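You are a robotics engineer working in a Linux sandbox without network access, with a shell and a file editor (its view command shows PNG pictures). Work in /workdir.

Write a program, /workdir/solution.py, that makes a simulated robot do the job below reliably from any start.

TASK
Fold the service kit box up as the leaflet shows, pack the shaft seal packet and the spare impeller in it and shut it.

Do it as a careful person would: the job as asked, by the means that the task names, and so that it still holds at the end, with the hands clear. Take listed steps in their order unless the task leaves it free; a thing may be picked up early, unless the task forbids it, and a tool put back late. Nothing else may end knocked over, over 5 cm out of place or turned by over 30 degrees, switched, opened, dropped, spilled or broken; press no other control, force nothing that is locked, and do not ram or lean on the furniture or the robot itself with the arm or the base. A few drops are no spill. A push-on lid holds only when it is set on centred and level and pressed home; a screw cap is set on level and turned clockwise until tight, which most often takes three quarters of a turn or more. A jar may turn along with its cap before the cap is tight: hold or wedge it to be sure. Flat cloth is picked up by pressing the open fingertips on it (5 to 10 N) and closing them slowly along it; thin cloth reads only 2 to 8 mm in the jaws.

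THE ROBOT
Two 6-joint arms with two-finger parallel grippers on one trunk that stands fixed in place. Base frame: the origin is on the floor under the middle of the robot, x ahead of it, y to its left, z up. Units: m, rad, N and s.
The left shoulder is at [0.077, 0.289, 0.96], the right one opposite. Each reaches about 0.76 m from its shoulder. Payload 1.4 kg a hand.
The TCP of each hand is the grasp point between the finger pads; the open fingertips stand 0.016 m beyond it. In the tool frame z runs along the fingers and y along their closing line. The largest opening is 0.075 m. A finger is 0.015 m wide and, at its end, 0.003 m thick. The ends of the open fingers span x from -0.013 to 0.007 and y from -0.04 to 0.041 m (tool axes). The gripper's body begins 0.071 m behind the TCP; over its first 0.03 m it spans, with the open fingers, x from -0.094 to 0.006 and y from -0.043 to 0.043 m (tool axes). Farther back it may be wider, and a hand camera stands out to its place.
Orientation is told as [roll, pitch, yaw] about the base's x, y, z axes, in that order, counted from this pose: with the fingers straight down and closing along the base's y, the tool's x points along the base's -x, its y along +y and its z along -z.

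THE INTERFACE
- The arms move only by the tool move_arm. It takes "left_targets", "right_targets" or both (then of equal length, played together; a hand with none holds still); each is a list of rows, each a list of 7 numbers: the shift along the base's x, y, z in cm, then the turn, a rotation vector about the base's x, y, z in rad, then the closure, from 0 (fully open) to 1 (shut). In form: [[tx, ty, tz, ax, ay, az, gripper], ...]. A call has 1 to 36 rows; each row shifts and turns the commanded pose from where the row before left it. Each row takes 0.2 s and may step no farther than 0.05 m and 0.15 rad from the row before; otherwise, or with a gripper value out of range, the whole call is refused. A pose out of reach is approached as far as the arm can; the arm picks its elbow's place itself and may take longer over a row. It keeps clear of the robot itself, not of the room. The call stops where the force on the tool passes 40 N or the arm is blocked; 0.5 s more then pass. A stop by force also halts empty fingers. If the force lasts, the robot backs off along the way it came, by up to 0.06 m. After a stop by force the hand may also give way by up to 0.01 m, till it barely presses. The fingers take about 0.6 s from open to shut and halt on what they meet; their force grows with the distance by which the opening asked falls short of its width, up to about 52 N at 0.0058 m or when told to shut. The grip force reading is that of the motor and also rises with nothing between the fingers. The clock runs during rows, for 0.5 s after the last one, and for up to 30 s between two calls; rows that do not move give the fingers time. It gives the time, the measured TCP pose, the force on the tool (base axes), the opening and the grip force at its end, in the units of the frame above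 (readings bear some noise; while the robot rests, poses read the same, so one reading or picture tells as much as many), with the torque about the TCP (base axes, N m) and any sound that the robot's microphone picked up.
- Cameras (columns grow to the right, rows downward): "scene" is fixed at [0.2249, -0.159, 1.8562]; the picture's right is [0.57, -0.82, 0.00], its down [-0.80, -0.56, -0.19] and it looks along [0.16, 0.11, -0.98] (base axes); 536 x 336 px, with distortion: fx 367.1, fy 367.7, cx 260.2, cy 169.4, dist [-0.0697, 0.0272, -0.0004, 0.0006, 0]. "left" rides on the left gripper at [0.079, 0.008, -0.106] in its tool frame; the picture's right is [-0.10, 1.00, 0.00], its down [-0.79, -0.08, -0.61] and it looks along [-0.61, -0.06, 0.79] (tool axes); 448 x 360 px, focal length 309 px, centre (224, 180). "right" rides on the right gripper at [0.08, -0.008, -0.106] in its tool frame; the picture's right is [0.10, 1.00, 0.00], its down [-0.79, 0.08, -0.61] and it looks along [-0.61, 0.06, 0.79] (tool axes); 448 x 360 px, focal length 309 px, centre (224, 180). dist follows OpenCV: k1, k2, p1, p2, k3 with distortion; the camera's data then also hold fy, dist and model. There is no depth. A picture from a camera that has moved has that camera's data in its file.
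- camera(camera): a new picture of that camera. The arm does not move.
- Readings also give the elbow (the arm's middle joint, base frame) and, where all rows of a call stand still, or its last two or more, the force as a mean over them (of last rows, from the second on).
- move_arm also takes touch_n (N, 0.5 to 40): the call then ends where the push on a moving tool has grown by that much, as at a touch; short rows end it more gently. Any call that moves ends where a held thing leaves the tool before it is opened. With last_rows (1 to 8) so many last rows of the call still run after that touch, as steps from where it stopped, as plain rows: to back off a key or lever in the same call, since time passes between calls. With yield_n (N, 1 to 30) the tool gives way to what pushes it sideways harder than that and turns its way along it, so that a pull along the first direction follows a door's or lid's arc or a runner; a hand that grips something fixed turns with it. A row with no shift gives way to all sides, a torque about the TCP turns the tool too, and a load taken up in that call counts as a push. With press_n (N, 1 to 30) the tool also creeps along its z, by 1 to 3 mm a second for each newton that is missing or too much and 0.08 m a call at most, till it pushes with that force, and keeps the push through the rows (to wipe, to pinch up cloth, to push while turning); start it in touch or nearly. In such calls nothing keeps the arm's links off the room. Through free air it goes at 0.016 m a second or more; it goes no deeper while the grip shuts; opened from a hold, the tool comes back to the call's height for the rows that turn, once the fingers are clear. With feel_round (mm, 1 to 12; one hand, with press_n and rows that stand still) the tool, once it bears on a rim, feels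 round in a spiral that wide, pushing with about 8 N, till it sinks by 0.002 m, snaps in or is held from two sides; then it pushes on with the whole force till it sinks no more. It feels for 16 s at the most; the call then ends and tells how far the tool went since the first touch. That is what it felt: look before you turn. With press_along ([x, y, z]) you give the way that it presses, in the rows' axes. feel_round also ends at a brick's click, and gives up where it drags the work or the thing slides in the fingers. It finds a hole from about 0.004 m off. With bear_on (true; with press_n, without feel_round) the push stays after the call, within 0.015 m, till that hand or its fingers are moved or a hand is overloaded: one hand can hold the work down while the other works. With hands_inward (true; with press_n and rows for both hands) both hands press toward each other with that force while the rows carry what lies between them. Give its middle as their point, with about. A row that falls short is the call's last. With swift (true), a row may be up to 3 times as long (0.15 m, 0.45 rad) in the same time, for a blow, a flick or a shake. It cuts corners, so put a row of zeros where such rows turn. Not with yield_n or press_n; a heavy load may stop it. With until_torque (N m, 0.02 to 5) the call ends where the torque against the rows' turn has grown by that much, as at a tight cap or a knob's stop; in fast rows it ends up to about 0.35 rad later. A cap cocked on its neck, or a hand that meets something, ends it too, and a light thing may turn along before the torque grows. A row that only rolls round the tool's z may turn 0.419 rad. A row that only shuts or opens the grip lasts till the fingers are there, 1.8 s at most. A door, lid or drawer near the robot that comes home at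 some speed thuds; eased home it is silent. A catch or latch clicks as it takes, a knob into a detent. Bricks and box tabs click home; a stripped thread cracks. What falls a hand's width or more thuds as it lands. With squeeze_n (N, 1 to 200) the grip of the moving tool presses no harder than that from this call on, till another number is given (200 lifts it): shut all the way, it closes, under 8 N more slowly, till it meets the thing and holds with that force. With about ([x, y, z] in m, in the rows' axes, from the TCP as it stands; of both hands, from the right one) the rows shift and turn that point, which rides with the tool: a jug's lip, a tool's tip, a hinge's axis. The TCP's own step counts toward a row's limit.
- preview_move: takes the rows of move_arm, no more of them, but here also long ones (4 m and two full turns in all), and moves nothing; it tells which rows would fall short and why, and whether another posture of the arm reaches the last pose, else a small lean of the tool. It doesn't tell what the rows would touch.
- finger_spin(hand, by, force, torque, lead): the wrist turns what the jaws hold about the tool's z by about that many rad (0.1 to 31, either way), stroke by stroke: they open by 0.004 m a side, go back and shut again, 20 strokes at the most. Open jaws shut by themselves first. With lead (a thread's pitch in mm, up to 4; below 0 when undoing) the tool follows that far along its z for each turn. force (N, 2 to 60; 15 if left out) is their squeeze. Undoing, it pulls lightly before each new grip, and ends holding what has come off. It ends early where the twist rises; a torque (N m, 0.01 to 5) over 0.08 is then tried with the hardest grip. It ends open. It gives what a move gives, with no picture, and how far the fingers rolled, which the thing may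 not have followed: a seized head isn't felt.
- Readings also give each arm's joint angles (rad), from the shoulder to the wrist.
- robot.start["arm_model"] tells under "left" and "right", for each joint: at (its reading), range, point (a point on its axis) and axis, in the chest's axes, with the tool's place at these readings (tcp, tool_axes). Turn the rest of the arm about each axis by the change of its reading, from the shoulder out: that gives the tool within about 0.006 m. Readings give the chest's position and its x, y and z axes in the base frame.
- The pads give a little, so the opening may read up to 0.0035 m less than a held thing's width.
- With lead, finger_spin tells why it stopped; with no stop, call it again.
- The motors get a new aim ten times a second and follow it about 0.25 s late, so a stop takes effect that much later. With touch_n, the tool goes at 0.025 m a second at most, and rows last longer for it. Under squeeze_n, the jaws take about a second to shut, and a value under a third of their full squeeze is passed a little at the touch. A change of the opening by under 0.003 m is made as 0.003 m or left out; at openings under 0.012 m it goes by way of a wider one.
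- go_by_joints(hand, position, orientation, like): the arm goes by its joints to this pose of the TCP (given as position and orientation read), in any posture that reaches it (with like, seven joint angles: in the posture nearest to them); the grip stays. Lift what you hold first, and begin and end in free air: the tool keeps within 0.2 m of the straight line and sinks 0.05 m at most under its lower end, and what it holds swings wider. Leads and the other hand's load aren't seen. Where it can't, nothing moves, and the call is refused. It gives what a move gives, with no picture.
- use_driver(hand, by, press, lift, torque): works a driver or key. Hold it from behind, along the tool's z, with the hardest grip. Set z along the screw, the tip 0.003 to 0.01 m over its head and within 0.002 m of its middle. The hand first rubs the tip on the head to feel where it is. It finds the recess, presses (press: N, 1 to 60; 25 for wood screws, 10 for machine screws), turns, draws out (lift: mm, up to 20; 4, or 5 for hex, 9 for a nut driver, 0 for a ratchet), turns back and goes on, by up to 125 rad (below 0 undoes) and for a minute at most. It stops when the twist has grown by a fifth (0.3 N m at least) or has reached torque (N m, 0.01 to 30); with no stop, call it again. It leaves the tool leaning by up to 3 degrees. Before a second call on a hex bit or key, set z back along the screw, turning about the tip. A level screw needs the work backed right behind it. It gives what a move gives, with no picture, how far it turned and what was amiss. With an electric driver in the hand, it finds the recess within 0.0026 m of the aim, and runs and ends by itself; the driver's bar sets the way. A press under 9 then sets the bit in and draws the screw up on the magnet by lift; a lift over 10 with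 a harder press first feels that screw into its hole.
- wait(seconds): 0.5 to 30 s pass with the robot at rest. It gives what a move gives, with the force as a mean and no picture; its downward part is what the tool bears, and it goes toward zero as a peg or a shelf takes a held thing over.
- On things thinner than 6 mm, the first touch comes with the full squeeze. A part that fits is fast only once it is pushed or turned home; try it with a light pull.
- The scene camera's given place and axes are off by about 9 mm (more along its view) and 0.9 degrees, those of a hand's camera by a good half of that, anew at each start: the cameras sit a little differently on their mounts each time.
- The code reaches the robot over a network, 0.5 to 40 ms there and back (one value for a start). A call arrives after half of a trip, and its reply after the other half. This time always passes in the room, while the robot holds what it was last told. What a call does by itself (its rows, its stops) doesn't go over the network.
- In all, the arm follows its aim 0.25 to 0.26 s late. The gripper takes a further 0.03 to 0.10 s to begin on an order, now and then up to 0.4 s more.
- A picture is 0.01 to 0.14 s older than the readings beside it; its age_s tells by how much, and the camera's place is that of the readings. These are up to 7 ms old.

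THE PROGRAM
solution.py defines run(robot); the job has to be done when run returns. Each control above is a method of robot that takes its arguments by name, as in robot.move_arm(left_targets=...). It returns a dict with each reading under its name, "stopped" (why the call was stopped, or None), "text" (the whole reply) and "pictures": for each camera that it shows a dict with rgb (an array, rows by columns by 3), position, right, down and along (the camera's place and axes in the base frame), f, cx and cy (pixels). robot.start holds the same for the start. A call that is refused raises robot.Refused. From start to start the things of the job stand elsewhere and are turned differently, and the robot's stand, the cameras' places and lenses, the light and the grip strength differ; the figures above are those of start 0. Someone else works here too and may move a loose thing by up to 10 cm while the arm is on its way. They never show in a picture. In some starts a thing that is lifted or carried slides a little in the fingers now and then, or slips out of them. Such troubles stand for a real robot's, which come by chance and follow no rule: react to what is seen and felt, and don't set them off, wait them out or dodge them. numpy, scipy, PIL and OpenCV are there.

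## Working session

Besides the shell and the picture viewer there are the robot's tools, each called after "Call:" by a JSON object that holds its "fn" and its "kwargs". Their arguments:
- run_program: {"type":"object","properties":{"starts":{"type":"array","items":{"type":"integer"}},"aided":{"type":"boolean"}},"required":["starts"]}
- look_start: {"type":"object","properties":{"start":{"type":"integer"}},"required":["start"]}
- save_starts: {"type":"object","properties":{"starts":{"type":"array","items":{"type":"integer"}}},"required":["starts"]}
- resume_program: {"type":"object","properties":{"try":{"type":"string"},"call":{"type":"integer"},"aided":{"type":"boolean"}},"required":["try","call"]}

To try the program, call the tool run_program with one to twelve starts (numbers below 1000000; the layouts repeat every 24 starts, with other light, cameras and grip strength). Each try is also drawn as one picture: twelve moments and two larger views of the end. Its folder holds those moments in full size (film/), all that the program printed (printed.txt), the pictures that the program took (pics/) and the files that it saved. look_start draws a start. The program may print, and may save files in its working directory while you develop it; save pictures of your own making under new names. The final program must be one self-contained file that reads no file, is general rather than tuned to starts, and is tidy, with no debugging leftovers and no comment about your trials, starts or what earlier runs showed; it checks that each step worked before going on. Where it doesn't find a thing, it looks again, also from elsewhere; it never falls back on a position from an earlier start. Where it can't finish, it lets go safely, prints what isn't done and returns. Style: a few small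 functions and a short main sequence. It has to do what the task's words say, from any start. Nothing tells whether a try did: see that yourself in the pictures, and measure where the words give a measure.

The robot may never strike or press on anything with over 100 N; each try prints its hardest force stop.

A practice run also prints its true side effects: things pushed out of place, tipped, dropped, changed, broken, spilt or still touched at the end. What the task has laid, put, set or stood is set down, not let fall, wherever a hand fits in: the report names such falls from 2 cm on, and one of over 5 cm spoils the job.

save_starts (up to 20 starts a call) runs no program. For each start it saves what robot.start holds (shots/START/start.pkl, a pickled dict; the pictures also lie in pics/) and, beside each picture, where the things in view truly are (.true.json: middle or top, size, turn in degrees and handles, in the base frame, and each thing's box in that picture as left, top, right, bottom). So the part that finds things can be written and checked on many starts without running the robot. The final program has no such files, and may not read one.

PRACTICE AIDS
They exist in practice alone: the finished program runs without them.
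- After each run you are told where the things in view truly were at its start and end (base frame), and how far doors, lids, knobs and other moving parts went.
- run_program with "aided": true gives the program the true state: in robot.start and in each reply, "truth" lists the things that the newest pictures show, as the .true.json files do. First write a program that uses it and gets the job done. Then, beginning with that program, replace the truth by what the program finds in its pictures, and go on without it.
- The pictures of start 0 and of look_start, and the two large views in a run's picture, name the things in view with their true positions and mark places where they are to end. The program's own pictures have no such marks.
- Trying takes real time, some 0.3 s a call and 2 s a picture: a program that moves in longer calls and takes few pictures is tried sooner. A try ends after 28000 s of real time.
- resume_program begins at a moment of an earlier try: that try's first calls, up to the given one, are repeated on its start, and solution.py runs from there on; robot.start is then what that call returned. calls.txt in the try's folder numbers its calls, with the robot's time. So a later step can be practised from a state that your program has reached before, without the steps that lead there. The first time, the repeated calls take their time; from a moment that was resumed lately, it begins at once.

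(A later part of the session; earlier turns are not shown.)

```bash
cd /workdir; cat dev/p1.py
```

```text
"""Fold the service kit box, pack the seal packet and the impeller in it, and shut it.

Lengths are in mm, angles in degrees (joint angles in rad), forces in N. The box frame has its origin on the
table under the middle of the base, X toward a side wall, Y toward the lid and Z up.
"""
import cv2
import numpy as np
from scipy.ndimage import gaussian_filter, map_coordinates
from scipy.spatial.transform import Rotation

DEG = np.pi / 180
X, Y, Z = np.eye(3)
HANDS = ("left", "right")
TABLE = 740.0


class Stuck(Exception):
    """A step cannot be completed."""


# ---------------------------------------------------------------- geometry

def vec(*v):
    return np.array(v, float)


def unit(v):
    return v / np.linalg.norm(v, axis=-1, keepdims=True)


def expm(v):
    return Rotation.from_rotvec(v).as_matrix()


def logm(R):
    return Rotation.from_matrix(R).as_rotvec()


def turn(axis, degrees):
    return expm(axis * degrees * DEG)


def heading(degrees):
    return vec(np.cos(degrees * DEG), np.sin(degrees * DEG), 0)


def upright(camera_side):
    """Tool axes with the fingers straight down and the camera toward the given heading."""
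    x = heading(camera_side)
    return np.stack([x, np.cross(-Z, x), -Z], 1)


class View:
    """A pinhole camera with its picture."""

    def __init__(self, picture, position=None, axes=None):
        self.rgb = picture["rgb"].astype(np.float32)
        self.position = 1000 * np.array(picture["position"]) if position is None else position
        self.axes = np.stack([picture[k] for k in ("right", "down", "along")], 1) if axes is None else axes
        self.focal = vec(picture["f"], picture.get("fy", picture["f"]))
        self.centre = vec(picture["cx"], picture["cy"])
        self.dist = picture.get("dist")

    def project(self, points):
        local = (points - self.position) @ self.axes
        xy = local[..., :2] / np.maximum(local[..., 2:], 1)
        if self.dist is not None:
            k1, k2, p1, p2, k3 = self.dist[:5]
            x, y = xy[..., 0], xy[..., 1]
            r2 = np.minimum(x * x + y * y, 2)
            radial = 1 + r2 * (k1 + r2 * (k2 + r2 * k3))
            xy = np.stack([x * radial + 2 * p1 * x * y + p2 * (r2 + 2 * x * x),
                           y * radial + 2 * p2 * x * y + p1 * (r2 + 2 * y * y)], -1)
        return xy * self.focal + self.centre


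def sample(image, uv, outside=0.0):
    return map_coordinates(image, [uv[..., 1], uv[..., 0]], order=1, cval=outside)


# ---------------------------------------------------------------- the blank

CARD = 3.0
SIDE, EAR, END, LID, FLAP, WING = 86.5, 73.2, 76.6, 129.7, 272.0, 82.0


def blank_panels():
    """name: (parent, point on the crease, folding axis, outline), all as the blank lies flat."""
    def both(half):
        return half + [(-x, y) for x, y in half[::-1]]

    panels = {
        "base": (None, (0, 0), X, both([(SIDE, -END), (SIDE, END)])),
        "front": ("base", (0, -END), -X, both([(88, -129.6), (88, -END)])),
        "top": ("front", (0, -129.6), -X, both([(86, -136.5), (86, -129.6)])),
        "inner": ("top", (0, -136.5), -X, both([(81.2, -185.8), (84.4, -136.5)])),
        "back": ("base", (0, END), X, both([(88, END), (88, LID)])),
        "lid": ("back", (0, LID), X, both([(WING, LID), (WING, FLAP)])),
        "flap": ("lid", (0, FLAP), X, both([(74, FLAP), (62, 316.7)])),
    }
    for m, tag in ((1, "+"), (-1, "-")):
        panels["side" + tag] = ("base", (m * SIDE, 0), -m * Y,
                                [(m * x, y) for x, y in ((SIDE, -EAR), (140, -EAR), (140, EAR), (SIDE, EAR))])
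        for n, end in ((-1, "front"), (1, "back")):
            outline = ((90, EAR), (138, EAR), (138, 112), (128, 132), (90, 132))
            panels[f"{end} ear{tag}"] = ("side" + tag, (0, n * EAR), n * X, [(m * x, n * y) for x, y in outline])
        outline = ((WING, 135.5), (92, 137.5), (103, 146), (116, 163.5), (127.5, 184), (127.5, 247), (WING, 265.5))
        panels["wing" + tag] = ("lid", (m * WING, 0), -m * Y, [(m * x, y) for x, y in outline])
    return panels


PANELS = blank_panels()
NAMES = list(PANELS)


def outline_sides(outline):
    """Start, end and outward normal of each side of a convex outline."""
    a = np.array(outline, float)
    b = np.roll(a, -1, 0)
    normal = unit((b - a)[:, ::-1] * [1, -1])
    return a, b, normal * np.sign(np.sum(normal * (a - a.mean(0)), 1))[:, None]


def blank_edges(spacing=4.0):
    """Points along the outlines: place, outward normal, panel, and the crease they lie on (0 for a cut edge)."""
    rows = []
    for i, (name, (_, _, _, outline)) in enumerate(PANELS.items()):
        for a, b, normal in zip(*outline_sides(outline)):
            crease = 0
            for j, (parent, point, axis, _) in enumerate(PANELS.values()):
                on_line = abs(normal @ axis[:2]) < 0.01 and abs(normal @ (a - point)) < 0.5
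                if j and on_line and (j == i or parent == name):
                    crease = j
            length = np.linalg.norm(b - a)
            for u in np.arange(3, length - 2, spacing):
                p = a + (b - a) * u / length
                tab = name == "inner" and normal[1] < -0.99 and 27 < abs(p[0]) < 68
                if not tab:
                    rows.append([*p, CARD / 2, *normal, 0, i, crease])
    rows = np.array(rows)
    return rows[:, :3], rows[:, 3:6], rows[:, 6].astype(int), rows[:, 7].astype(int)


EDGE_POINT, EDGE_NORMAL, EDGE_PANEL, EDGE_CREASE = blank_edges()
OUTLINES = [outline_sides(p[3]) for p in PANELS.values()]
MOVES = np.eye(len(NAMES), dtype=bool)
for _i, (_parent, *_) in enumerate(PANELS.values()):
    if _parent:
        MOVES[_i] |= MOVES[NAMES.index(_parent)]


def fold_up(origin, yaw, angles):
    """Rotation and shift of every panel, and point and axis of its crease, for the given crease angles."""
    rotations, shifts, points, axes = [], [], [], []
    for (parent, point, axis, _), angle in zip(PANELS.values(), angles):
        i = NAMES.index(parent) if parent else None
        R, t = (rotations[i], shifts[i]) if parent else (turn(Z, yaw), origin)
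        point = vec(*point, CARD / 2)
        points.append(R @ point + t)
        axes.append(R @ axis)
        rotations.append(R @ turn(axis, angle if parent else 0))
        shifts.append(points[-1] - rotations[-1] @ point)
    return tuple(map(np.array, (rotations, shifts, points, axes)))


def first_hit(eye, targets, rotations, shifts, skip):
    """How far along each ray (1 at its target) the nearest panel other than `skip` is met."""
    nearest = np.full(len(targets), np.inf)
    for i, (R, t, (corners, _, normals)) in enumerate(zip(rotations, shifts, OUTLINES)):
        start, ray = (eye - t) @ R, (targets - eye) @ R
        reach = (CARD / 2 - start[2]) / np.where(np.abs(ray[:, 2]) < 1e-6, 1e-6, ray[:, 2])
        at = start[:2] + reach[:, None] * ray[:, :2]
        inside = (at @ normals.T - np.sum(corners * normals, 1) < 1).all(1)
        nearest = np.where(inside & (reach > 0) & (skip != i), np.minimum(nearest, reach), nearest)
    return nearest


# ---------------------------------------------------------------- the arms

LINKS = np.array([[0, 0, 0], [20, 0, 0], [0, 0, 264], [-60, 0, 245], [0, 0, 74], [0, 0, 0]], float)
JOINT_AXES = np.array([Z, Y, Y, Y, X, Z])
WRIST_TO_TCP = vec(44, 0, 166.3)
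JOINT_LOW = vec(-2.58, -1.53, 0.3, -1.536, -1.53, -2.059)
JOINT_HIGH = vec(2.58, 2.05, 3.05, 1.536, 1.53, 2.059)
STIFFNESS = 1000 * vec(80, 80, 80, 10, 10, 10)
FRICTION = vec(0.003, 0.013, 0.009, 0.007, 0.0085, 0.007)
DROOP = vec(0, 0.003, -0.007, 0.003, 0, 0)
TIP = vec(0, 0, 16)
OPEN = 75.0


def chain(shoulder, joints):
    """TCP, tool axes, and the axis and a point of every joint, for any number of postures."""
    turns = expm((JOINT_AXES * joints[..., None]).reshape(-1, 3)).reshape(*joints.shape, 3, 3)
    R, p, axes, points = np.broadcast_to(np.eye(3), turns[..., 0, :, :].shape), shoulder, [], []
    for k in range(6):
        p = p + R @ LINKS[k]
        axes.append(R @ JOINT_AXES[k])
        points.append(p)
        R = R @ turns[..., k, :, :]
    return p + R @ WRIST_TO_TCP, R, np.stack(axes, -2), np.stack(points, -2)


def solve(shoulder, tcp, R):
    """Joint angles for any number of poses, and the margin (rad) that each keeps to the arm's limits."""
    wrist = tcp - R @ WRIST_TO_TCP - shoulder
    swing = np.arctan2(wrist[..., 1], wrist[..., 0])
    c, s = np.cos(swing)[..., None], np.sin(swing)[..., None]
    ahead, aside = c * R[..., 0, :] + s * R[..., 1, :], c * R[..., 1, :] - s * R[..., 0, :]
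    pitch = np.arctan2(ahead[..., 2], R[..., 2, 2]) % (2 * np.pi)
    out = np.hypot(wrist[..., 0], wrist[..., 1]) - LINKS[1, 0] - LINKS[4, 2] * np.sin(pitch)
    up = wrist[..., 2] - LINKS[4, 2] * np.cos(pitch)
    upper, fore = LINKS[2, 2], np.linalg.norm(LINKS[3])
    stretch = (out ** 2 + up ** 2 - upper ** 2 - fore ** 2) / (2 * upper * fore)
    bend = np.arccos(np.clip(stretch, -1, 1))
    lift = np.arctan2(out, up) - np.arctan2(fore * np.sin(bend), upper + fore * np.cos(bend))
    elbow = bend - np.arctan2(LINKS[3, 0], LINKS[3, 2])
    joints = np.stack([swing, lift, elbow, pitch - lift - elbow, -np.arcsin(np.clip(aside[..., 2], -1, 1)),
                       np.arctan2(aside[..., 0], aside[..., 1])], -1)
    margin = np.minimum(joints - JOINT_LOW, JOINT_HIGH - joints).min(-1)
    return joints, np.minimum(margin, 2 * (0.98 - stretch))


def gravity_load(shoulder, joints):
    """The weight's torque on each joint, scaled to about one."""
    tcp, R, axes, points = chain(shoulder, joints)
    masses = ((1.0, points[1:3].mean(0), 2), (1.0, points[2:4].mean(0), 3), (0.85, points[4], 4),
              (0.7, tcp + R @ vec(-40, 0, -110), 6))
    torque = sum((np.arange(6) < n) * np.sum(np.cross(at - points, -9.81 * kg * Z) * axes, 1) for kg, at, n in masses)
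    return torque / vec(1000, 6000, 3000, 1000, 1000, 1000)


class Arm:
    """One arm: its readings, its calibration, and the rows that bring a point of the hand to a goal."""

    # joint offsets, sag of four joints, camera shift and camera turn
    SPREAD = np.r_[[1.3 * DEG] * 3, [2 * DEG] * 3, [0.5 * DEG] * 4, [5.0] * 3, [0.5 * DEG] * 3]
    USUAL = np.r_[[0] * 6, vec(0.5, 0.2, 1.0, 1.0) * DEG, [0] * 6]

    def __init__(self, name, start, calibration):
        self.name, self.cal = name, calibration
        self.shoulder = 1000 * np.array(start["chest position"]) + vec(60, 300 if name == "left" else -300, 0)
        self.read(start)
        tcp, R = chain(self.shoulder, self.joints)[:2]
        view = View(start["pictures"][name])
        self.mount = (view.position - tcp) @ R, R.T @ view.axes
        self.point, self.width = TIP, self.opening
        self.fingers = None
        self.rest()

    def read(self, reply):
        R = Rotation.from_euler("xyz", reply[self.name + "_orientation"]).as_matrix() @ upright(180)
        self.joints = solve(self.shoulder, 1000 * np.array(reply[self.name + "_position"]), R)[0]
        self.opening = 1000 * reply[self.name + "_gripper_width"]

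    def rest(self):
        """Take the measured posture as the commanded one."""
        self.aim, self.sent = self.joints, self.joints
        self.sliding, self.force = np.zeros(6), np.zeros(3)

    def slack(self, joints):
        return self.cal[:6] + np.r_[0, self.cal[6:10], 0] * gravity_load(self.shoulder, joints)

    def pose(self, joints=None):
        """Where the chosen point of the hand truly is, and the tool axes."""
        joints = self.joints if joints is None else joints
        tcp, R = chain(self.shoulder, joints + self.slack(joints))[:2]
        return tcp + R @ self.point, R

    def camera(self):
        """Place and axes of the hand camera, and how both change with the calibration."""
        tcp, R, axes, points = chain(self.shoulder, self.joints + self.slack(self.joints))
        position = tcp + R @ (self.mount[0] + self.cal[10:13])
        twists = np.c_[np.cross(axes, position - points), axes]
        sag = (twists * gravity_load(self.shoulder, self.joints)[:, None])[1:5]
        change = np.r_[twists, sag, np.kron(np.eye(2), R.T)]
        return position, R @ expm(self.cal[13:16]) @ self.mount[1], change.T

    def push(self):
        """The force that the hand exerts, from how far the joints are held back."""
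        tcp, R, axes, points = chain(self.shoulder, self.joints)
        lever = np.cross(axes, tcp + R @ self.point - points) / (STIFFNESS * FRICTION)[:, None]
        lag = (self.sent - self.joints - DROOP) / FRICTION - 0.7 * self.sliding
        return np.linalg.lstsq(lever, lag, rcond=None)[0]

    def row(self, p, R, force, width):
        """One row toward a true pose, led by what friction and the wanted force will hold the joints back."""
        joints, margin = solve(self.shoulder, p - R @ self.point, R)
        if margin < -0.25:
            raise Stuck(f"a pose is out of the {self.name} arm's reach")
        _, _, axes, points = chain(self.shoulder, joints)
        aim = joints - self.slack(joints)
        self.sliding = np.clip(self.sliding + (aim - self.aim) / 0.004, -1, 1)
        lead = np.cross(axes, p - points) @ force / STIFFNESS + FRICTION * self.sliding + DROOP
        sent = np.clip(aim + lead, JOINT_LOW + 0.01, JOINT_HIGH - 0.01)
        (p0, R0), (p1, R1) = chain(self.shoulder, self.sent)[:2], chain(self.shoulder, sent)[:2]
        self.aim, self.sent, self.force, self.width = aim, sent, force, width
        return [*map(float, (p1 - p0) / 10), *map(float, logm(R1 @ R0.T)), float(np.clip(1 - width / OPEN, 0, 1))]


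def finger_hull(side, opening):
    """Corners of one finger in the tool frame."""
    corners = [(6, 0, 16), (-6, 0, 16), (6, 3, 16), (-6, 3, 16), (7, 0, -65), (7, 32, -42), (7, 32, -65),
               (-70, 0, -42), (-70, 32, -42)]
    return np.array(corners, float) * [1, side, 1] + side * opening / 2 * Y


def hand_hulls(arm):
    """Convex pieces that cover the hand and the forearm, in the base frame."""
    tcp, R, _, points = chain(arm.shoulder, arm.joints + arm.slack(arm.joints))
    cube = np.array([[x, y, z] for x in (-1, 1) for y in (-1, 1) for z in (-1, 1)], float)
    hulls = [tcp + finger_hull(side, arm.opening) @ R.T for side in (1, -1)]
    hulls.append(tcp + (vec(-44, 0, -115) + cube * [52, 58, 55]) @ R.T)
    hulls.append(tcp + (vec(50, 0, -125) + cube * [60, 25, 25]) @ R.T)
    return hulls + [np.r_[a + 40 * cube, b + 40 * cube] for a, b in zip(points[1:4], points[2:5])]


def covered(view, hulls, margin):
    """The pixels that convex pieces hide, widened by a margin."""
    mask = np.zeros(view.rgb.shape[:2], np.uint8)
    for hull in hulls:
        hull = np.concatenate([hull, (hull[:, None] + hull[None]).reshape(-1, 3) / 2])
        hull = hull[(hull - view.position) @ view.axes[:, 2] > 15]
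        if len(hull):
            cv2.fillConvexPoly(mask, cv2.convexHull(view.project(hull).astype(np.int32)), 1)
    return cv2.dilate(mask, cv2.getStructuringElement(cv2.MORPH_ELLIPSE, (2 * margin + 1,) * 2)) > 0


# ---------------------------------------------------------------- what is known of the box and the arms

class Belief:
    """A Kalman estimate of the box's place, its crease angles and both arms' calibration, fed by pictures."""

    PLACE, ANGLES = slice(0, 4), slice(4, 4 + len(NAMES))
    CAL = {"left": slice(ANGLES.stop, ANGLES.stop + 16), "right": slice(ANGLES.stop + 16, ANGLES.stop + 32)}

    def __init__(self, start):
        self.x = np.r_[0, 0, TABLE, 0, np.zeros(len(NAMES)), Arm.USUAL, Arm.USUAL]
        self.cov = np.diag(np.r_[15, 15, 3, 3, np.full(len(NAMES), 0.05), Arm.SPREAD, Arm.SPREAD] ** 2)
        self.arms = {name: Arm(name, start, self.x[self.CAL[name]]) for name in HANDS}

    @property
    def origin(self):
        return self.x[:3].copy()

    @property
    def axes(self):
        return turn(Z, self.x[3])

    @property
    def angles(self):
        return self.x[self.ANGLES]

    def place_box(self, place, yaw):
        """Adopt a rough place."""
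        self.x[:2], self.x[3] = place[:2], yaw
        self.loosen(6, 2)

    def angle(self, name):
        return self.x[self.ANGLES][NAMES.index(name)]

    def expect(self, name, angle, spread):
        """Replace what is known of a crease."""
        i = self.ANGLES.start + NAMES.index(name)
        self.x[i], self.cov[i], self.cov[:, i] = angle, 0, 0
        self.cov[i, i] = spread ** 2

    def loosen(self, shift, twist):
        """Allow for the box having slid."""
        self.cov[self.PLACE, self.PLACE] += np.diag(vec(shift, shift, 0, twist) ** 2)

    def folded(self):
        return fold_up(self.origin, self.x[3], self.x[self.ANGLES])

    def hand_view(self, name, picture, jitter=np.zeros(6)):
        position, axes, _ = self.arms[name].camera()
        return View(picture, position + jitter[:3], expm(jitter[3:]) @ axes)

    def motion_in(self, view, name, points):
        """How the pixels of fixed points move with the state and with the camera's own jitter."""
        pixel = np.stack([view.project(points + 0.01 * e) - view.project(points) for e in np.eye(3)], -1) / 0.01
        jitter = -np.concatenate([pixel, np.cross((points - view.position)[:, None], pixel)], -1)
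        state = np.zeros((len(points), 2, len(self.x)))
        state[..., self.CAL[name]] = jitter @ self.arms[name].camera()[2]
        return pixel, np.concatenate([state, jitter], -1)

    def see_fingertips(self, name, pictures):
        """Fix the camera's mount by the tips of the open fingers, which stay dark in every picture."""
        arm = self.arms[name]
        brightest = np.max([gaussian_filter(p["rgb"].mean(2), 0.6) for p in pictures], 0)
        tips = np.array([[5.5, side * 39.5, 16] for side in (1, -1)])

        def pixels(cal):
            return View(pictures[0], arm.mount[0] + cal[10:13], expm(cal[13:16]) @ arm.mount[1]).project(tips).ravel()

        found = []
        for u, v in pixels(np.zeros(16)).reshape(2, 2).astype(int):
            patch = brightest[v - 55:v + 75, u - 55:u + 55]
            level = (np.percentile(patch, 3) + np.percentile(patch[:15], 50)) / 2
            labels = cv2.connectedComponents((patch < level).astype(np.uint8))[1]
            finger = np.isin(labels, labels[-1][labels[-1] > 0])
            top = np.flatnonzero(finger.sum(1) >= 2)
            if not len(top) or top[0] < 3:
                return False
            rows = slice(top[0] - 1, top[0] + 3)
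            column = np.nonzero(finger[rows])[1].mean()
            profile = sample(patch, np.c_[np.full(50, column), top[0] - 3 + np.arange(50) / 10])
            found += [u - 55 + column, v - 55 + top[0] - 3 + np.argmax(profile < level) / 10]
        for _ in range(1):
            H = np.zeros((4, len(self.x)))
            H[:, self.CAL[name]] = np.stack([pixels(arm.cal + 1e-4 * e) - pixels(arm.cal) for e in np.eye(16)], 1) / 1e-4
            gain = self.cov @ H.T @ np.linalg.inv(H @ self.cov @ H.T + 0.5 ** 2 * np.eye(4))
            self.x += gain @ (found - pixels(arm.cal))
            self.cov -= gain @ H @ self.cov
        return True

    def visible_edges(self, view, hidden):
        """Outline points that this camera sees, their image normals, and whether card lies behind them."""
        rotations, shifts, _, _ = self.folded()
        R = rotations[EDGE_PANEL]
        points = np.einsum("nij,nj->ni", R, EDGE_POINT) + shifts[EDGE_PANEL]
        outward, face = np.einsum("nij,nj->ni", R, EDGE_NORMAL), R[:, :, 2]
        facing = np.sum(unit(view.position - points) * face, 1)
        points += (np.sign(facing) * CARD / 2)[:, None] * face
        uv = view.project(points)
        normal = unit((view.project(points + 0.1 * np.cross(outward, face)) - uv)[:, ::-1] * [1, -1] + 1e-9)
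        normal *= np.sign(np.sum((view.project(points + 0.1 * outward) - uv) * normal, 1))[:, None]
        seen = (EDGE_CREASE == 0) & (np.abs(facing) > 0.2) & ((points - view.position) @ view.axes[:, 2] > 40)
        seen &= sample(hidden, uv, 1) < 0.5
        seen &= first_hit(view.position, points, rotations, shifts, EDGE_PANEL) > 0.99
        on_card = np.isfinite(first_hit(view.position, points + 5 * outward, rotations, shifts, EDGE_PANEL))
        return points[seen], uv[seen], normal[seen], EDGE_PANEL[seen], on_card[seen]

    def see_box(self, name, picture):
        """Fit the box's outline to a hand camera's picture. Returns the share of the outline that agrees."""
        n = len(self.x)
        drift = np.zeros(n)
        drift[self.CAL[name]][:6] = 0.04 * DEG
        prior = np.r_[self.x, np.zeros(6)]
        information = np.linalg.inv(np.pad(self.cov + np.diag(drift ** 2), (0, 6))
                                    + np.diag(np.r_[np.zeros(n), [0.6] * 3, [0.12 * DEG] * 3] ** 2))
        state, cov = prior.copy(), np.linalg.inv(information)
        view = self.hand_view(name, picture)
        own = self.arms[name]
        other = self.arms[HANDS[name == "left"]]
        hidden = covered(view, hand_hulls(own)[:3], 8) | covered(view, hand_hulls(other), 8)
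        hidden = hidden.astype(np.float32)
        brown = gaussian_filter(view.rgb[..., 0] - view.rgb[..., 2], 0.8)
        for shrink in (1, 0.8, 0.6, 0.4, 0.25, 0.15, 0.08, 0.04, 0.02):
            view = self.hand_view(name, picture, state[n:])
            points, uv, normal, panel, on_card = (a for a in self.visible_edges(view, hidden))
            points, uv, normal, panel = (a[~on_card] for a in (points, uv, normal, panel))
            if len(points) < 10:
                break
            pixel, H = self.motion_in(view, name, points)
            _, _, creases, axes = self.folded()
            H[..., :3] = pixel
            H[..., 3] = np.einsum("nij,nj->ni", pixel, np.cross(Z, points - self.origin)) * DEG
            swing = np.cross(axes, points[:, None] - creases) * MOVES[panel][..., None] * DEG
            H[..., self.ANGLES][..., 1:] = np.einsum("nij,nkj->nik", pixel, swing[:, 1:])
            H = np.einsum("ni,nik->nk", normal, H)
            reach = np.clip(3 * shrink * np.sqrt(np.sum(H @ cov * H, 1)), 3, 60)
            offset, strength = nearest_edge(brown, hidden, uv, normal, reach)
            found = strength > 0.2 * np.percentile(brown, 95)
            step = np.zeros(n + 6)
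            for k in range(10):
                scale = np.maximum(0.7, reach * (1 if k < 2 else 0.2))
                weight = found / (1 + ((offset - H @ step) / scale) ** 2) ** 2 / (reach / 2) ** 2
                total = information + (H.T * weight) @ H
                step = np.linalg.solve(total, (H.T * weight) @ offset - information @ (state - prior))
            state += step
            self.x[:] = state[:n]
        else:
            agree = found & (np.abs(offset - H @ step) < 1.5)
            self.last_fit = view, uv, agree
            if agree.mean() > 0.4:
                self.cov = np.linalg.inv(total)[:n, :n]
                return agree.mean()
        self.x[:] = prior[:n]
        return 0.0


def nearest_edge(image, hidden, uv, normal, reach):
    """Offset and size of the clearest drop in the image along each normal, near ones preferred."""
    steps = np.arange(-reach.max() - 2, reach.max() + 2.1, 0.5)
    line = uv[:, None] + normal[:, None] * steps[:, None]
    values, blocked = sample(image, line), sample(hidden, line, 1) > 0
    drop = np.where(blocked[:, :-6] | blocked[:, 6:], 0, values[:, :-6] - values[:, 6:])
    steps = steps[3:-3]
    away = np.abs(steps) / reach[:, None]
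    best = np.clip(np.where(away <= 1, drop * (1 - 0.4 * away), -1).argmax(1), 1, len(steps) - 2)
    before, peak, after = (drop[np.arange(len(uv)), best + k] for k in (-1, 0, 1))
    fine = np.clip(0.5 * (before - after) / np.minimum(before - 2 * peak + after, -1e-6), -1, 1)
    return steps[best] + 0.5 * fine, peak
```

```bash
cd /workdir; cat dev/p2.py
```

```text
from p1b import *
import re


# ---------------------------------------------------------------- moving

class Rig:
    """The robot: moves are queued for each hand, in the box frame, and then played together."""
    adrift = set()
    tone = {}
    heard = []

    def __init__(self, robot):
        self.robot = robot
        self.belief = Belief(robot.start)
        self.arms = self.belief.arms
        self.rows = {name: [] for name in HANDS}
        self.origin, self.axes = np.zeros(3), np.eye(3)

    def use_box_frame(self):
        self.origin, self.axes = self.belief.origin, self.belief.axes

    def at(self, name, commanded=False):
        """Place and axes of the hand's working point in the box frame."""
        arm = self.arms[name]
        p, R = arm.pose(arm.aim if commanded else None)
        return (p - self.origin) @ self.axes, self.axes.T @ R

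    def push(self, name):
        return self.arms[name].push() @ self.axes

    def to(self, name, p=None, R=None, force=None, width=None, speed=60, spin=30):
        """Queue a straight move of the working point; what is left out stays as it is."""
        arm = self.arms[name]
        p0, R0 = self.at(name, commanded=True)
        force0, width0 = arm.force @ self.axes, arm.width
        shift = np.zeros(3) if p is None else p - p0
        rotation = np.zeros(3) if R is None else logm(R @ R0.T)
        more = np.zeros(3) if force is None else force - force0
        seconds = np.linalg.norm([shift / speed, rotation / (spin * DEG), more / 15], axis=1).max()
        count = max(1, int(np.ceil(seconds / 0.2)))
        for u in np.arange(1, count + 1) / count:
            self.rows[name].append(arm.row(
                self.origin + self.axes @ (p0 + u * shift), self.axes @ expm(u * rotation) @ R0,
                self.axes @ (force0 + u * more), width0 if width is None else width0 + u * (width - width0)))

    def stay(self, name, count=1):
        closure = float(np.clip(1 - self.arms[name].width / OPEN, 0, 1))
        self.rows[name] += [[0.0] * 6 + [closure]] * count

    def jaws(self, name, width):
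        """Queue a row that only works the jaws, which lasts till they are there."""
        self.stay(name)
        self.arms[name].width = width
        self.stay(name, 2)

    def travel(self, name, p, R, width=None):
        """Queue a move through free air, joint by joint, that does not sink below both of its ends."""
        arm = self.arms[name]
        start = arm.aim + arm.slack(arm.aim)
        goal = solve(arm.shoulder, self.origin + self.axes @ (p - R @ arm.point), self.axes @ R)[0]
        share = np.linspace(0, 1, 25)
        poses = [chain(arm.shoulder, start + u * (goal - start))[:2] for u in share]
        length = sum(max(np.linalg.norm(b[0] - a[0]) / 36, np.linalg.norm(logm(b[1] @ a[1].T)) / 0.11)
                     for a, b in zip(poses, poses[1:]))
        count = int(length * 1.15) + 1
        for u in np.arange(1, count + 1) / count:
            tcp, axes = chain(arm.shoulder, start + u * (goal - start))[:2]
            self.rows[name].append(arm.row(tcp + axes @ arm.point, axes, np.zeros(3),
                                           arm.width if width is None else width))

    def play(self, **options):
        """Send what is queued."""
        count = max(map(len, self.rows.values()))
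        for name in HANDS:
            if self.rows[name]:
                self.stay(name, count - len(self.rows[name]))
        rows, self.rows = {n: r for n, r in self.rows.items() if r}, {name: [] for name in HANDS}
        for i in range(0, count, 36):
            reply = self.note(self.robot.move_arm(**{n + "_targets": r[i:i + 36] for n, r in rows.items()}, **options))
            if reply["stopped"]:
                for name in rows:
                    self.arms[name].rest()
                raise Stuck("a move was cut short: " + reply["stopped"])
            for metres, radians in re.findall(r"short by ([\d.]+) m and ([\d.]+) rad", reply["text"]):
                self.adrift.update(rows)
                if float(metres) > 0.02 or float(radians) > 0.06:
                    raise Stuck("a move fell short")

    def resync(self, name):
        """In free air, make the commanded pose a known one again."""
        arm = self.arms[name]
        tcp, R = chain(arm.shoulder, arm.joints)[:2]
        orientation = Rotation.from_matrix(R @ upright(180).T).as_euler("xyz")
        arm.rest()
        self.note(self.robot.go_by_joints(hand=name, position=list(tcp / 1000), orientation=list(orientation)))
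        self.adrift.discard(name)

    def note(self, reply):
        for name, arm in self.arms.items():
            if name + "_position" in reply:
                arm.read(reply)
        self.heard += re.findall("click|thud", reply.get("text", ""))
        return reply

    def picture(self, camera):
        return self.note(self.robot.camera(camera=camera))["pictures"][camera]

    def look(self, name):
        """Refresh the belief from this hand's camera."""
        picture, belief = self.picture(name), self.belief
        share = belief.see_box(name, picture)
        if share < 0.75:
            overview = Overview(belief.hand_view(name, picture), self.arms.values(), self.tone.get(name))
            place, yaw, agrees = overview.find_box(belief.origin, belief.x[3] + np.arange(-30, 31, 2), belief.angles)
            if agrees > 0.7 and np.linalg.norm(place - belief.origin) < 130:
                belief.place_box(place, yaw)
                share = belief.see_box(name, picture)
        self.use_box_frame()
        return share

    def joints_for(self, name, p, R):
        """Joint angles and reach margin for poses of the fingertips in the box frame."""
        return solve(self.arms[name].shoulder, self.origin + (p - R @ TIP) @ self.axes.T, self.axes @ R)


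def leaning(toward, degrees):
    """The turn that makes fingers that point down point toward a heading."""
    return turn(np.cross(heading(toward), Z), degrees)


def calibrate(rig, name):
    """Look at the flat blank from several postures to learn where this arm and its camera truly are."""
    axes = np.array([leaning(toward, lean) @ upright(side) for lean in (10, 28)
                     for toward in range(0, 360, 45) for side in range(0, 360, 30)])
    places = 110 * Z - 40 * axes[:, :, 2] * [1, 1, 0]
    joints, margin = rig.joints_for(name, places, axes)
    usable = np.flatnonzero((margin > 0.12) & (np.abs(joints[:, 5]) < 1.4))
    wrists = joints[usable, 3:] * [1, 1, 0.5]
    chosen = [np.linalg.norm(wrists - wrists.mean(0), axis=1).argmin()]
    while len(chosen) < 5:
        chosen.append(np.linalg.norm(wrists[:, None] - wrists[chosen], axis=2).min(1).argmax())
    pictures = []
    for i in sorted(usable[chosen], key=lambda i: joints[i, 5]):
        rig.travel(name, places[i], axes[i], width=OPEN)
        rig.stay(name)
        rig.play()
        pictures.append(rig.picture(name))
        print(name, rig.belief.see_box(name, pictures[-1]))
    rig.belief.see_fingertips(name, pictures)
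    rig.use_box_frame()
```

```bash
cd /workdir; sed -n 1,330p dev/p3.py
```

```text
from p2 import *
from collections import namedtuple
from itertools import product
from scipy.spatial.distance import cdist
HOLD = 18

# ---------------------------------------------------------------- choosing postures

# balls that cover an open hand, from its TCP: fingers, body, wrist, camera; then two for the forearm
BALLS = np.array([[0, 38, 6], [0, -38, 6], [-28, 38, -50], [-28, -38, -50], [-44, 0, -100], [-44, 0, -166],
                  [85, 0, -120], [25, 0, -110]], float)
RADII = vec(10, 10, 42, 42, 62, 70, 30, 28, 68, 55)
READY = {"left": vec(300, 330, 930), "right": vec(300, -330, 930)}


def other(name):
    return HANDS[name == "left"]


def rate(rig, name, tips, axes, force, opening=OPEN):
    """How well an arm follows each path (1 is comfortable, below 0 impossible), and where its balls pass.

    The robot's own guards watch the commanded posture, which a press leads far beyond the true one: both count.
    """
    shoulder = rig.arms[name].shoulder
    joints, margin = rig.joints_for(name, tips, axes)
    tcp, R, joint_axes, points = chain(shoulder, joints)
    lever = np.cross(joint_axes, (tcp + R @ TIP)[..., None, :] - points)
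    lag = np.sum(lever * (force @ rig.axes.T)[..., None, :], -1) / STIFFNESS
    margin = np.min([margin, 0.03 + np.minimum(joints + lag - JOINT_LOW, JOINT_HIGH - joints - lag).min(-1),
                     5 * (0.25 - np.abs(lag).max(-1))], 0)
    joints = np.concatenate([joints, joints + lag], -2)
    tcp, R, _, points = chain(shoulder, joints)
    spread = np.tile(np.broadcast_to(opening / OPEN, len(force)), 2)[:, None, None] * Y + X + Z
    balls = np.concatenate([tcp[..., None, :] + spread * BALLS @ R.swapaxes(-1, -2), points[..., 3:4, :],
                            0.6 * points[..., 3:4, :] + 0.4 * points[..., 2:3, :]], -2)
    x, z = balls[..., :8, 0], balls[..., :8, 2]
    trunk = np.hypot(np.maximum(x - 140, 0), np.maximum(np.abs(z - 843) - 53, 0)) - np.clip(RADII[:8], 30, 58)
    camera = z[..., :margin.shape[-1], 6].min(-1) - TABLE - 45
    worst = np.min([margin.min(-1) / 0.15, trunk.min((-1, -2)) / 20, camera / 20], 0)
    return np.minimum(worst, 1) - 0.1 * np.abs(joints[..., 5]).max(-1), balls


def clearance(points, tips, axes, opening):
    """Distance from a hand in each pose to the nearest of the points."""
    local = np.einsum("...ki,...ij->...kj", points - tips[..., None, :], axes)
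    x, y, back = local[..., 0], np.abs(local[..., 1]) - opening / 2, -local[..., 2]
    fingers = np.max([-back, x - 7, (-x - 6 - 1.1 * back) / 1.5, -x - 96, (y - 3 - 0.5 * back) / 1.1, y - 58], 0)
    return np.minimum(fingers, np.linalg.norm(local + TIP - BALLS[6], axis=-1) - 35).min(-1)


def postures(leans, step):
    """Tool axes with the fingers leaning in all directions and the camera on all sides, and their lean."""
    choices = list(product(leans, range(0, 360, step), range(0, 360, step)))
    return np.array([leaning(toward, lean) @ upright(side) for lean, toward, side in choices]), np.array(choices)[:, 0]


def level_postures(leans, step):
    """Tool axes with both fingertips at one height, and their lean."""
    choices = list(product(leans, range(0, 360, step)))
    return np.array([leaning(side, lean) @ upright(side) for lean, side in choices]), np.abs(choices)[:, 0]


PUSH_AXES, PUSH_LEAN = postures((8, 18, 28, 38), 30)


def panel_frame(rig, name, **angles):
    """Rotation and shift of a panel in the box frame, with some creases set to other angles."""
    values = [angles.get(n, rig.belief.angle(n)) for n in NAMES]
    rotations, shifts = fold_up(np.zeros(3), 0, values)[:2]
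    return (rotations, shifts) if name is None else (rotations[NAMES.index(name)], shifts[NAMES.index(name)])


def raised_card(rig, *states):
    """Outline points of the card that stand above the table, now and in the states to come."""
    points = []
    for angles in ({},) + states:
        rotations, shifts = panel_frame(rig, None, **angles)
        points.append((np.einsum("nij,nj->ni", rotations[EDGE_PANEL], EDGE_POINT) + shifts[EDGE_PANEL])[::3])
    points = np.concatenate(points)
    return np.r_[points[points[:, 2] > 12], [-1000 * Z]]


class Holds:
    """Ways for one hand to keep the box still: fingertip places, tool axes, costs, and the force it presses with."""

    def __init__(self, tips, axes, cost, press):
        self.tips, self.axes, self.cost, self.press = tips, axes, cost, press


def pins(rig, places, *states):
    """Both fingertips of the open hand press the card down."""
    axes, lean = level_postures(range(-30, 31, 10), 15)
    tips, axes, lean = np.repeat(places, len(axes), 0), np.tile(axes, (len(places), 1, 1)), np.tile(lean, len(places))
    room = clearance(raised_card(rig, *states), tips, axes, OPEN)
    return Holds(tips + 6 * np.abs(axes[:, 2, :1]) * Z, axes, lean / 150 + np.maximum(1.5 - room / 6, 0), HOLD)


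def grips(rig):
    """The jaws take a raised side wall from above."""
    choices = list(product((1, -1), (-45, -25, -5, 15, 35, 50), (90, 270), (-20, -10, 0, 10, 20, 30)))
    tips = np.array([vec(m * SIDE, y, 26) for m, y, _, _ in choices])
    axes = np.array([leaning(side, -lean) @ upright(side) for _, _, side, lean in choices])
    card = raised_card(rig)
    room = clearance(card[np.abs(card[:, 0]) < SIDE - 8], tips, axes, OPEN)
    return Holds(tips, axes, np.array([abs(lean) / 150 for *_, lean in choices]) + np.maximum(2 - room / 5, 0), 0)


def front_grips(rig):
    """The jaws take the finished front wall from above."""
    choices = list(product((-45, -20, 0, 20, 45), (0, 180), range(-24, 25, 12), (0, 8)))
    return Holds(np.array([vec(x, -73, 30) for x, *_ in choices]), np.array([jaws_across(-Y, *c[1:]) for c in choices]),
                 np.array([abs(lean) / 150 + tilt / 40 + (lean * x < -500) for x, _, lean, tilt in choices]), 0)


def best_of(scores, places, count):
    """The highest scores in each neighbourhood of places."""
    group = np.unique(np.round(places / 20), axis=0, return_inverse=True)[1].ravel()
    order = np.argsort(-scores)
    return np.concatenate([order[group[order] == g][:count] for g in range(group.max() + 1)])


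def share_out(rig, tips, axes, force, opening, cost, holds):
    """Pick the working hand and one of its paths, and the other hand's hold."""
    best = (-np.inf,)
    for name in HANDS:
        work, a = rate(rig, name, tips, axes, force, opening)
        hold, b = rate(rig, other(name), holds.tips[:, None] + [0 * Z, 70 * Z], np.stack([holds.axes] * 2, 1),
                       np.array([-holds.press * Z, 0 * Z]))
        work, hold = work - cost, hold - holds.cost
        shortlist = best_of(hold, holds.tips, 30)
        for i in sorted(best_of(work, tips[:, 1], 20), key=lambda i: -work[i]):
            twist = np.abs(np.cross(tips[i] - holds.tips[shortlist, None], force)[..., 2]).max(-1) * (holds.press > 0)
            total = work[i] + hold[shortlist] - np.maximum(twist - 250, 0) / 100
            j, total = shortlist[total > best[0]], total[total > best[0]]
            if len(j):
                gap = cdist(b[j, ::2].reshape(-1, 3), a[i].reshape(-1, 3)).reshape(len(j), 2, len(RADII), -1, len(RADII))
                gap = (gap.min((1, 3)) - RADII - RADII[:, None]).min((1, 2))
                total += np.minimum(gap / 12 - 2.5, 0)
                k = total.argmax()
                best = max(best, (total[k], name, i, j[k], (work[i], hold[j[k]], gap[k])))
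    return best


# ---------------------------------------------------------------- holding and moving the box

def withdraw(rig, *names):
    """Let go, lift the hands off and take them to their own sides."""
    for name in names:
        arm = rig.arms[name]
        if arm.width == 0:
            arm.width = 40
            rig.stay(name, 4)
            rig.play()
        rig.to(name, force=np.zeros(3))
        arm.point = TIP
        p = rig.at(name, commanded=True)[0]
        rig.to(name, p + max(0, 90 - p[2]) * Z, speed=100)
        rig.travel(name, (READY[name] - rig.origin) @ rig.axes, rig.axes.T @ leaning(0, 15) @ upright(180), width=OPEN)
        rig.play()
        if name in rig.adrift:
            rig.resync(name)


def approach(rig, name, tip, axes):
    rig.arms[name].point = TIP
    rig.travel(name, tip, axes, width=OPEN)
    rig.stay(name)
    rig.play()
    return rig.look(name)


def take_hold(rig, name, holds, j):
    place = holds.tips[j]
    seen = approach(rig, name, place + 80 * Z, holds.axes[j])
    if holds.press:
        rig.to(name, place + 14 * Z, speed=100)
        rig.to(name, place, speed=25)
        rig.to(name, force=-holds.press * Z)
    else:
        rig.to(name, place, speed=100)
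        rig.stay(name)
        rig.to(name, width=25, speed=30)
        rig.stay(name, 2)
        rig.arms[name].width = 0
        rig.stay(name, 6)
    rig.play(squeeze_n=25)
    rig.debug(f"hold {seen:.2f}", name)


def slide_box(rig, centre, yaw, holds):
    """Take hold of the box and slide it over the table to another place."""
    shift, twist = (vec(*centre, rig.origin[2]) - rig.origin) @ rig.axes, yaw - rig.belief.x[3]
    stages = [(0, 70), (0, 0), (0.5, 0), (1, 0), (1, 70)]
    tips = np.stack([holds.tips @ turn(Z, u * twist).T + u * shift + up * Z for u, up in stages], 1)
    axes = np.stack([turn(Z, u * twist) @ holds.axes for u, _ in stages], 1)
    force = np.array([-holds.press * Z * (up == 0) for _, up in stages])
    scores = {name: rate(rig, name, tips, axes, force)[0] - holds.cost for name in HANDS}
    name = max(HANDS, key=lambda n: scores[n].max())
    j = scores[name].argmax()
    print("slide", name, scores[name][j], holds.tips[j])
    take_hold(rig, name, holds, j)
    p0, R0 = rig.at(name)
    count = int(max(np.linalg.norm(tips[j, 3] - tips[j, 1]) / 10, abs(twist) / 3)) + 1
    drag = 0.33 * holds.press * unit(tips[j, 3] - tips[j, 1] + 1e-6)
    for u in np.arange(1, count + 1) / count:
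        T = turn(Z, u * twist)
        rig.to(name, T @ holds.tips[j] + u * shift + 2 * Z * (holds.press == 0), T @ holds.axes[j], force=drag - holds.press * Z)
    rig.to(name, force=-holds.press * Z)
    rig.play()
    rig.debug("slid", name)
    p1, R1 = rig.at(name)
    turned = logm(R1 @ R0.T)[2] / DEG
    rig.belief.x[:2] += (rig.axes @ (p1 - turn(Z, turned) @ p0))[:2]
    rig.belief.x[3] += turned
    rig.belief.loosen(8, 4)
    rig.use_box_frame()
    rig.arms[name].width = max(rig.arms[name].width, 40)
    rig.stay(name, 4)
    rig.play()
    rig.to(name, force=np.zeros(3))
    rig.to(name, rig.at(name, commanded=True)[0] + 90 * Z, speed=100)
    rig.stay(name)
    rig.play()
    print("look", round(rig.look(name), 2))
    withdraw(rig, name)


DRAG_PLACES = np.array([[x, y, CARD] for x in (-60, 0, 60) for y in (-160, -105, -50, 0, 50, 105, 160, 240)]
                       + [[x, y, CARD] for x in (-112, 112) for y in (-50, 0, 50)])


def drag_blank(rig, centre, yaw, press=9):
    """Slide and turn the flat blank under the fingertips of both hands."""
    shift, twist = (vec(*centre, rig.origin[2]) - rig.origin) @ rig.axes, yaw - rig.belief.x[3]

    def moved(places, u):
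        return places @ turn(Z, u * twist).T + u * shift

    stages = [(0, 70), (0, 0), (0.5, 0), (1, 0), (1, 70)]
    axes, lean = postures((5, 15, 25), 45)
    tips = np.stack([moved(DRAG_PLACES, u) + up * Z for u, up in stages], 1)
    force = np.array([-press * Z * (up == 0) for _, up in stages])
    scores, balls, picks = [], [], []
    for name in HANDS:
        score, passed = rate(rig, name, np.repeat(tips[:, None], len(axes), 1),
                             np.broadcast_to(axes[:, None], (len(tips), len(axes), 5, 3, 3)), force, 0)
        picks.append((score - lean / 100).argmax(1))
        scores.append((score - lean / 100).max(1))
        balls.append(passed[np.arange(len(tips)), picks[-1]])
    gap = (np.linalg.norm(balls[0][:, None, :, :, None] - balls[1][:, :, None], axis=-1) - RADII - RADII[:, None]).min((2, 3, 4))
    total = (scores[0][:, None] + scores[1] + np.minimum(gap / 12 - 3, 0)
             + np.minimum(cdist(DRAG_PLACES, DRAG_PLACES) / 300, 1))
    pair = np.unravel_index(total.argmax(), total.shape)
    print("drag", total[pair], DRAG_PLACES[list(pair)].ravel(), gap[pair])
    places = dict(zip(HANDS, DRAG_PLACES[list(pair)]))
    for name, i, pick in zip(HANDS, pair, picks):
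        approach(rig, name, places[name] + 70 * Z, axes[pick[i]])
    for name, place in places.items():
        rig.to(name, place + 14 * Z, width=1)
        rig.to(name, place, speed=25)
        rig.to(name, force=-press * Z)
    rig.play()
    before = np.array([rig.at(name)[0] for name in HANDS])
    count = int(max(np.linalg.norm(moved(p, 1) - p) for p in before) / 10) + 1
    for u in np.arange(1, count + 1) / count:
        for name, place in zip(HANDS, before):
            drag = 0.35 * press * unit(moved(place, u + 0.01) - moved(place, u) + 1e-9)
            rig.to(name, moved(place, u), force=drag - press * Z, speed=200)
    for name in HANDS:
        rig.stay(name, 2)
    rig.play()
    after = np.array([rig.at(name)[0] for name in HANDS])
    rig.debug(f"dragged {(after - moved(before, 1)).ravel()}")
    for name in HANDS:
        rig.to(name, force=-press * Z)
        rig.to(name, force=np.zeros(3))
        rig.to(name, rig.at(name, commanded=True)[0] + 70 * Z, speed=100)
        rig.to(name, width=OPEN)
        rig.stay(name, 4)
    rig.play()
    turned = np.angle(complex(*(after[0] - after[1])[:2]) / complex(*(before[0] - before[1])[:2]), deg=True)
    rig.belief.place_box(rig.origin + rig.axes @ (after - before @ turn(Z, turned).T).mean(0), rig.belief.x[3] + turned)
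    print("looks", [round(rig.look(name), 2) for name in HANDS])
    withdraw(rig, *HANDS)


# ---------------------------------------------------------------- folding

# where a point of the hand is to be, the tool axes, the jaws' opening, that point, the way it pushes, and its force
Station = namedtuple("Station", "place axes opening point normal force")


def team_up(rig, choices, route, cost, holds):
    """Hold the box with one hand and bring the other over the start of the best route. Returns hand and choice."""
    def above(station):
        return station._replace(place=station.place * [1, 1, 0] + max(80, station.place[2] + 40) * Z, opening=OPEN, force=0 * Z)

    routes = [[above(r[0]), *r, above(r[-2])] for r in (route(*choice) for choice in choices)]
    tips = np.array([[s.place + s.axes @ (TIP - s.point) for s in r] for r in routes])
    axes = np.array([[s.axes for s in r] for r in routes])
    score, name, i, j, parts = share_out(rig, tips, axes, np.array([s.force for s in routes[0]]),
                                         np.array([s.opening for s in routes[0]]), np.array(cost), holds)
    print(name, np.array(parts), choices[i], "hold", holds.tips[j], holds.axes[j, :, 2] * 10, holds.axes[j, :, 0] * 10)
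    take_hold(rig, other(name), holds, j)
    rig.belief.loosen(2, 1.5)
    print("look", round(approach(rig, name, tips[i, 0], axes[i, 0]), 2))
    return name, choices[i]


def sweep(rig, name, stations, rows_held=15):
    """Carry a panel through the stations.

    The soft arm only keeps to the path if it is led by the panel's resistance, so that push is corrected on the way.
    """
    more = np.zeros(3)
    for k, s in enumerate(stations + stations[-1:] * 2):
        rig.arms[name].point = s.point
        rig.to(name, s.place, s.axes, (s.force + more) * (k > 0), s.opening, speed=40)
        rig.stay(name)
        rig.play()
        error = (s.place - rig.at(name)[0]) * (k > 0)
        more = more + (error / vec(11, 11, 8) if s.normal is None else error @ s.normal * s.normal / 10)
        more *= min(1, 3 / max(np.linalg.norm(more), 1e-6))
        rig.debug(f"swept {s.place} {more}", name)
    rig.stay(name, rows_held)
    rig.play()
    rig.debug("held", name)
```

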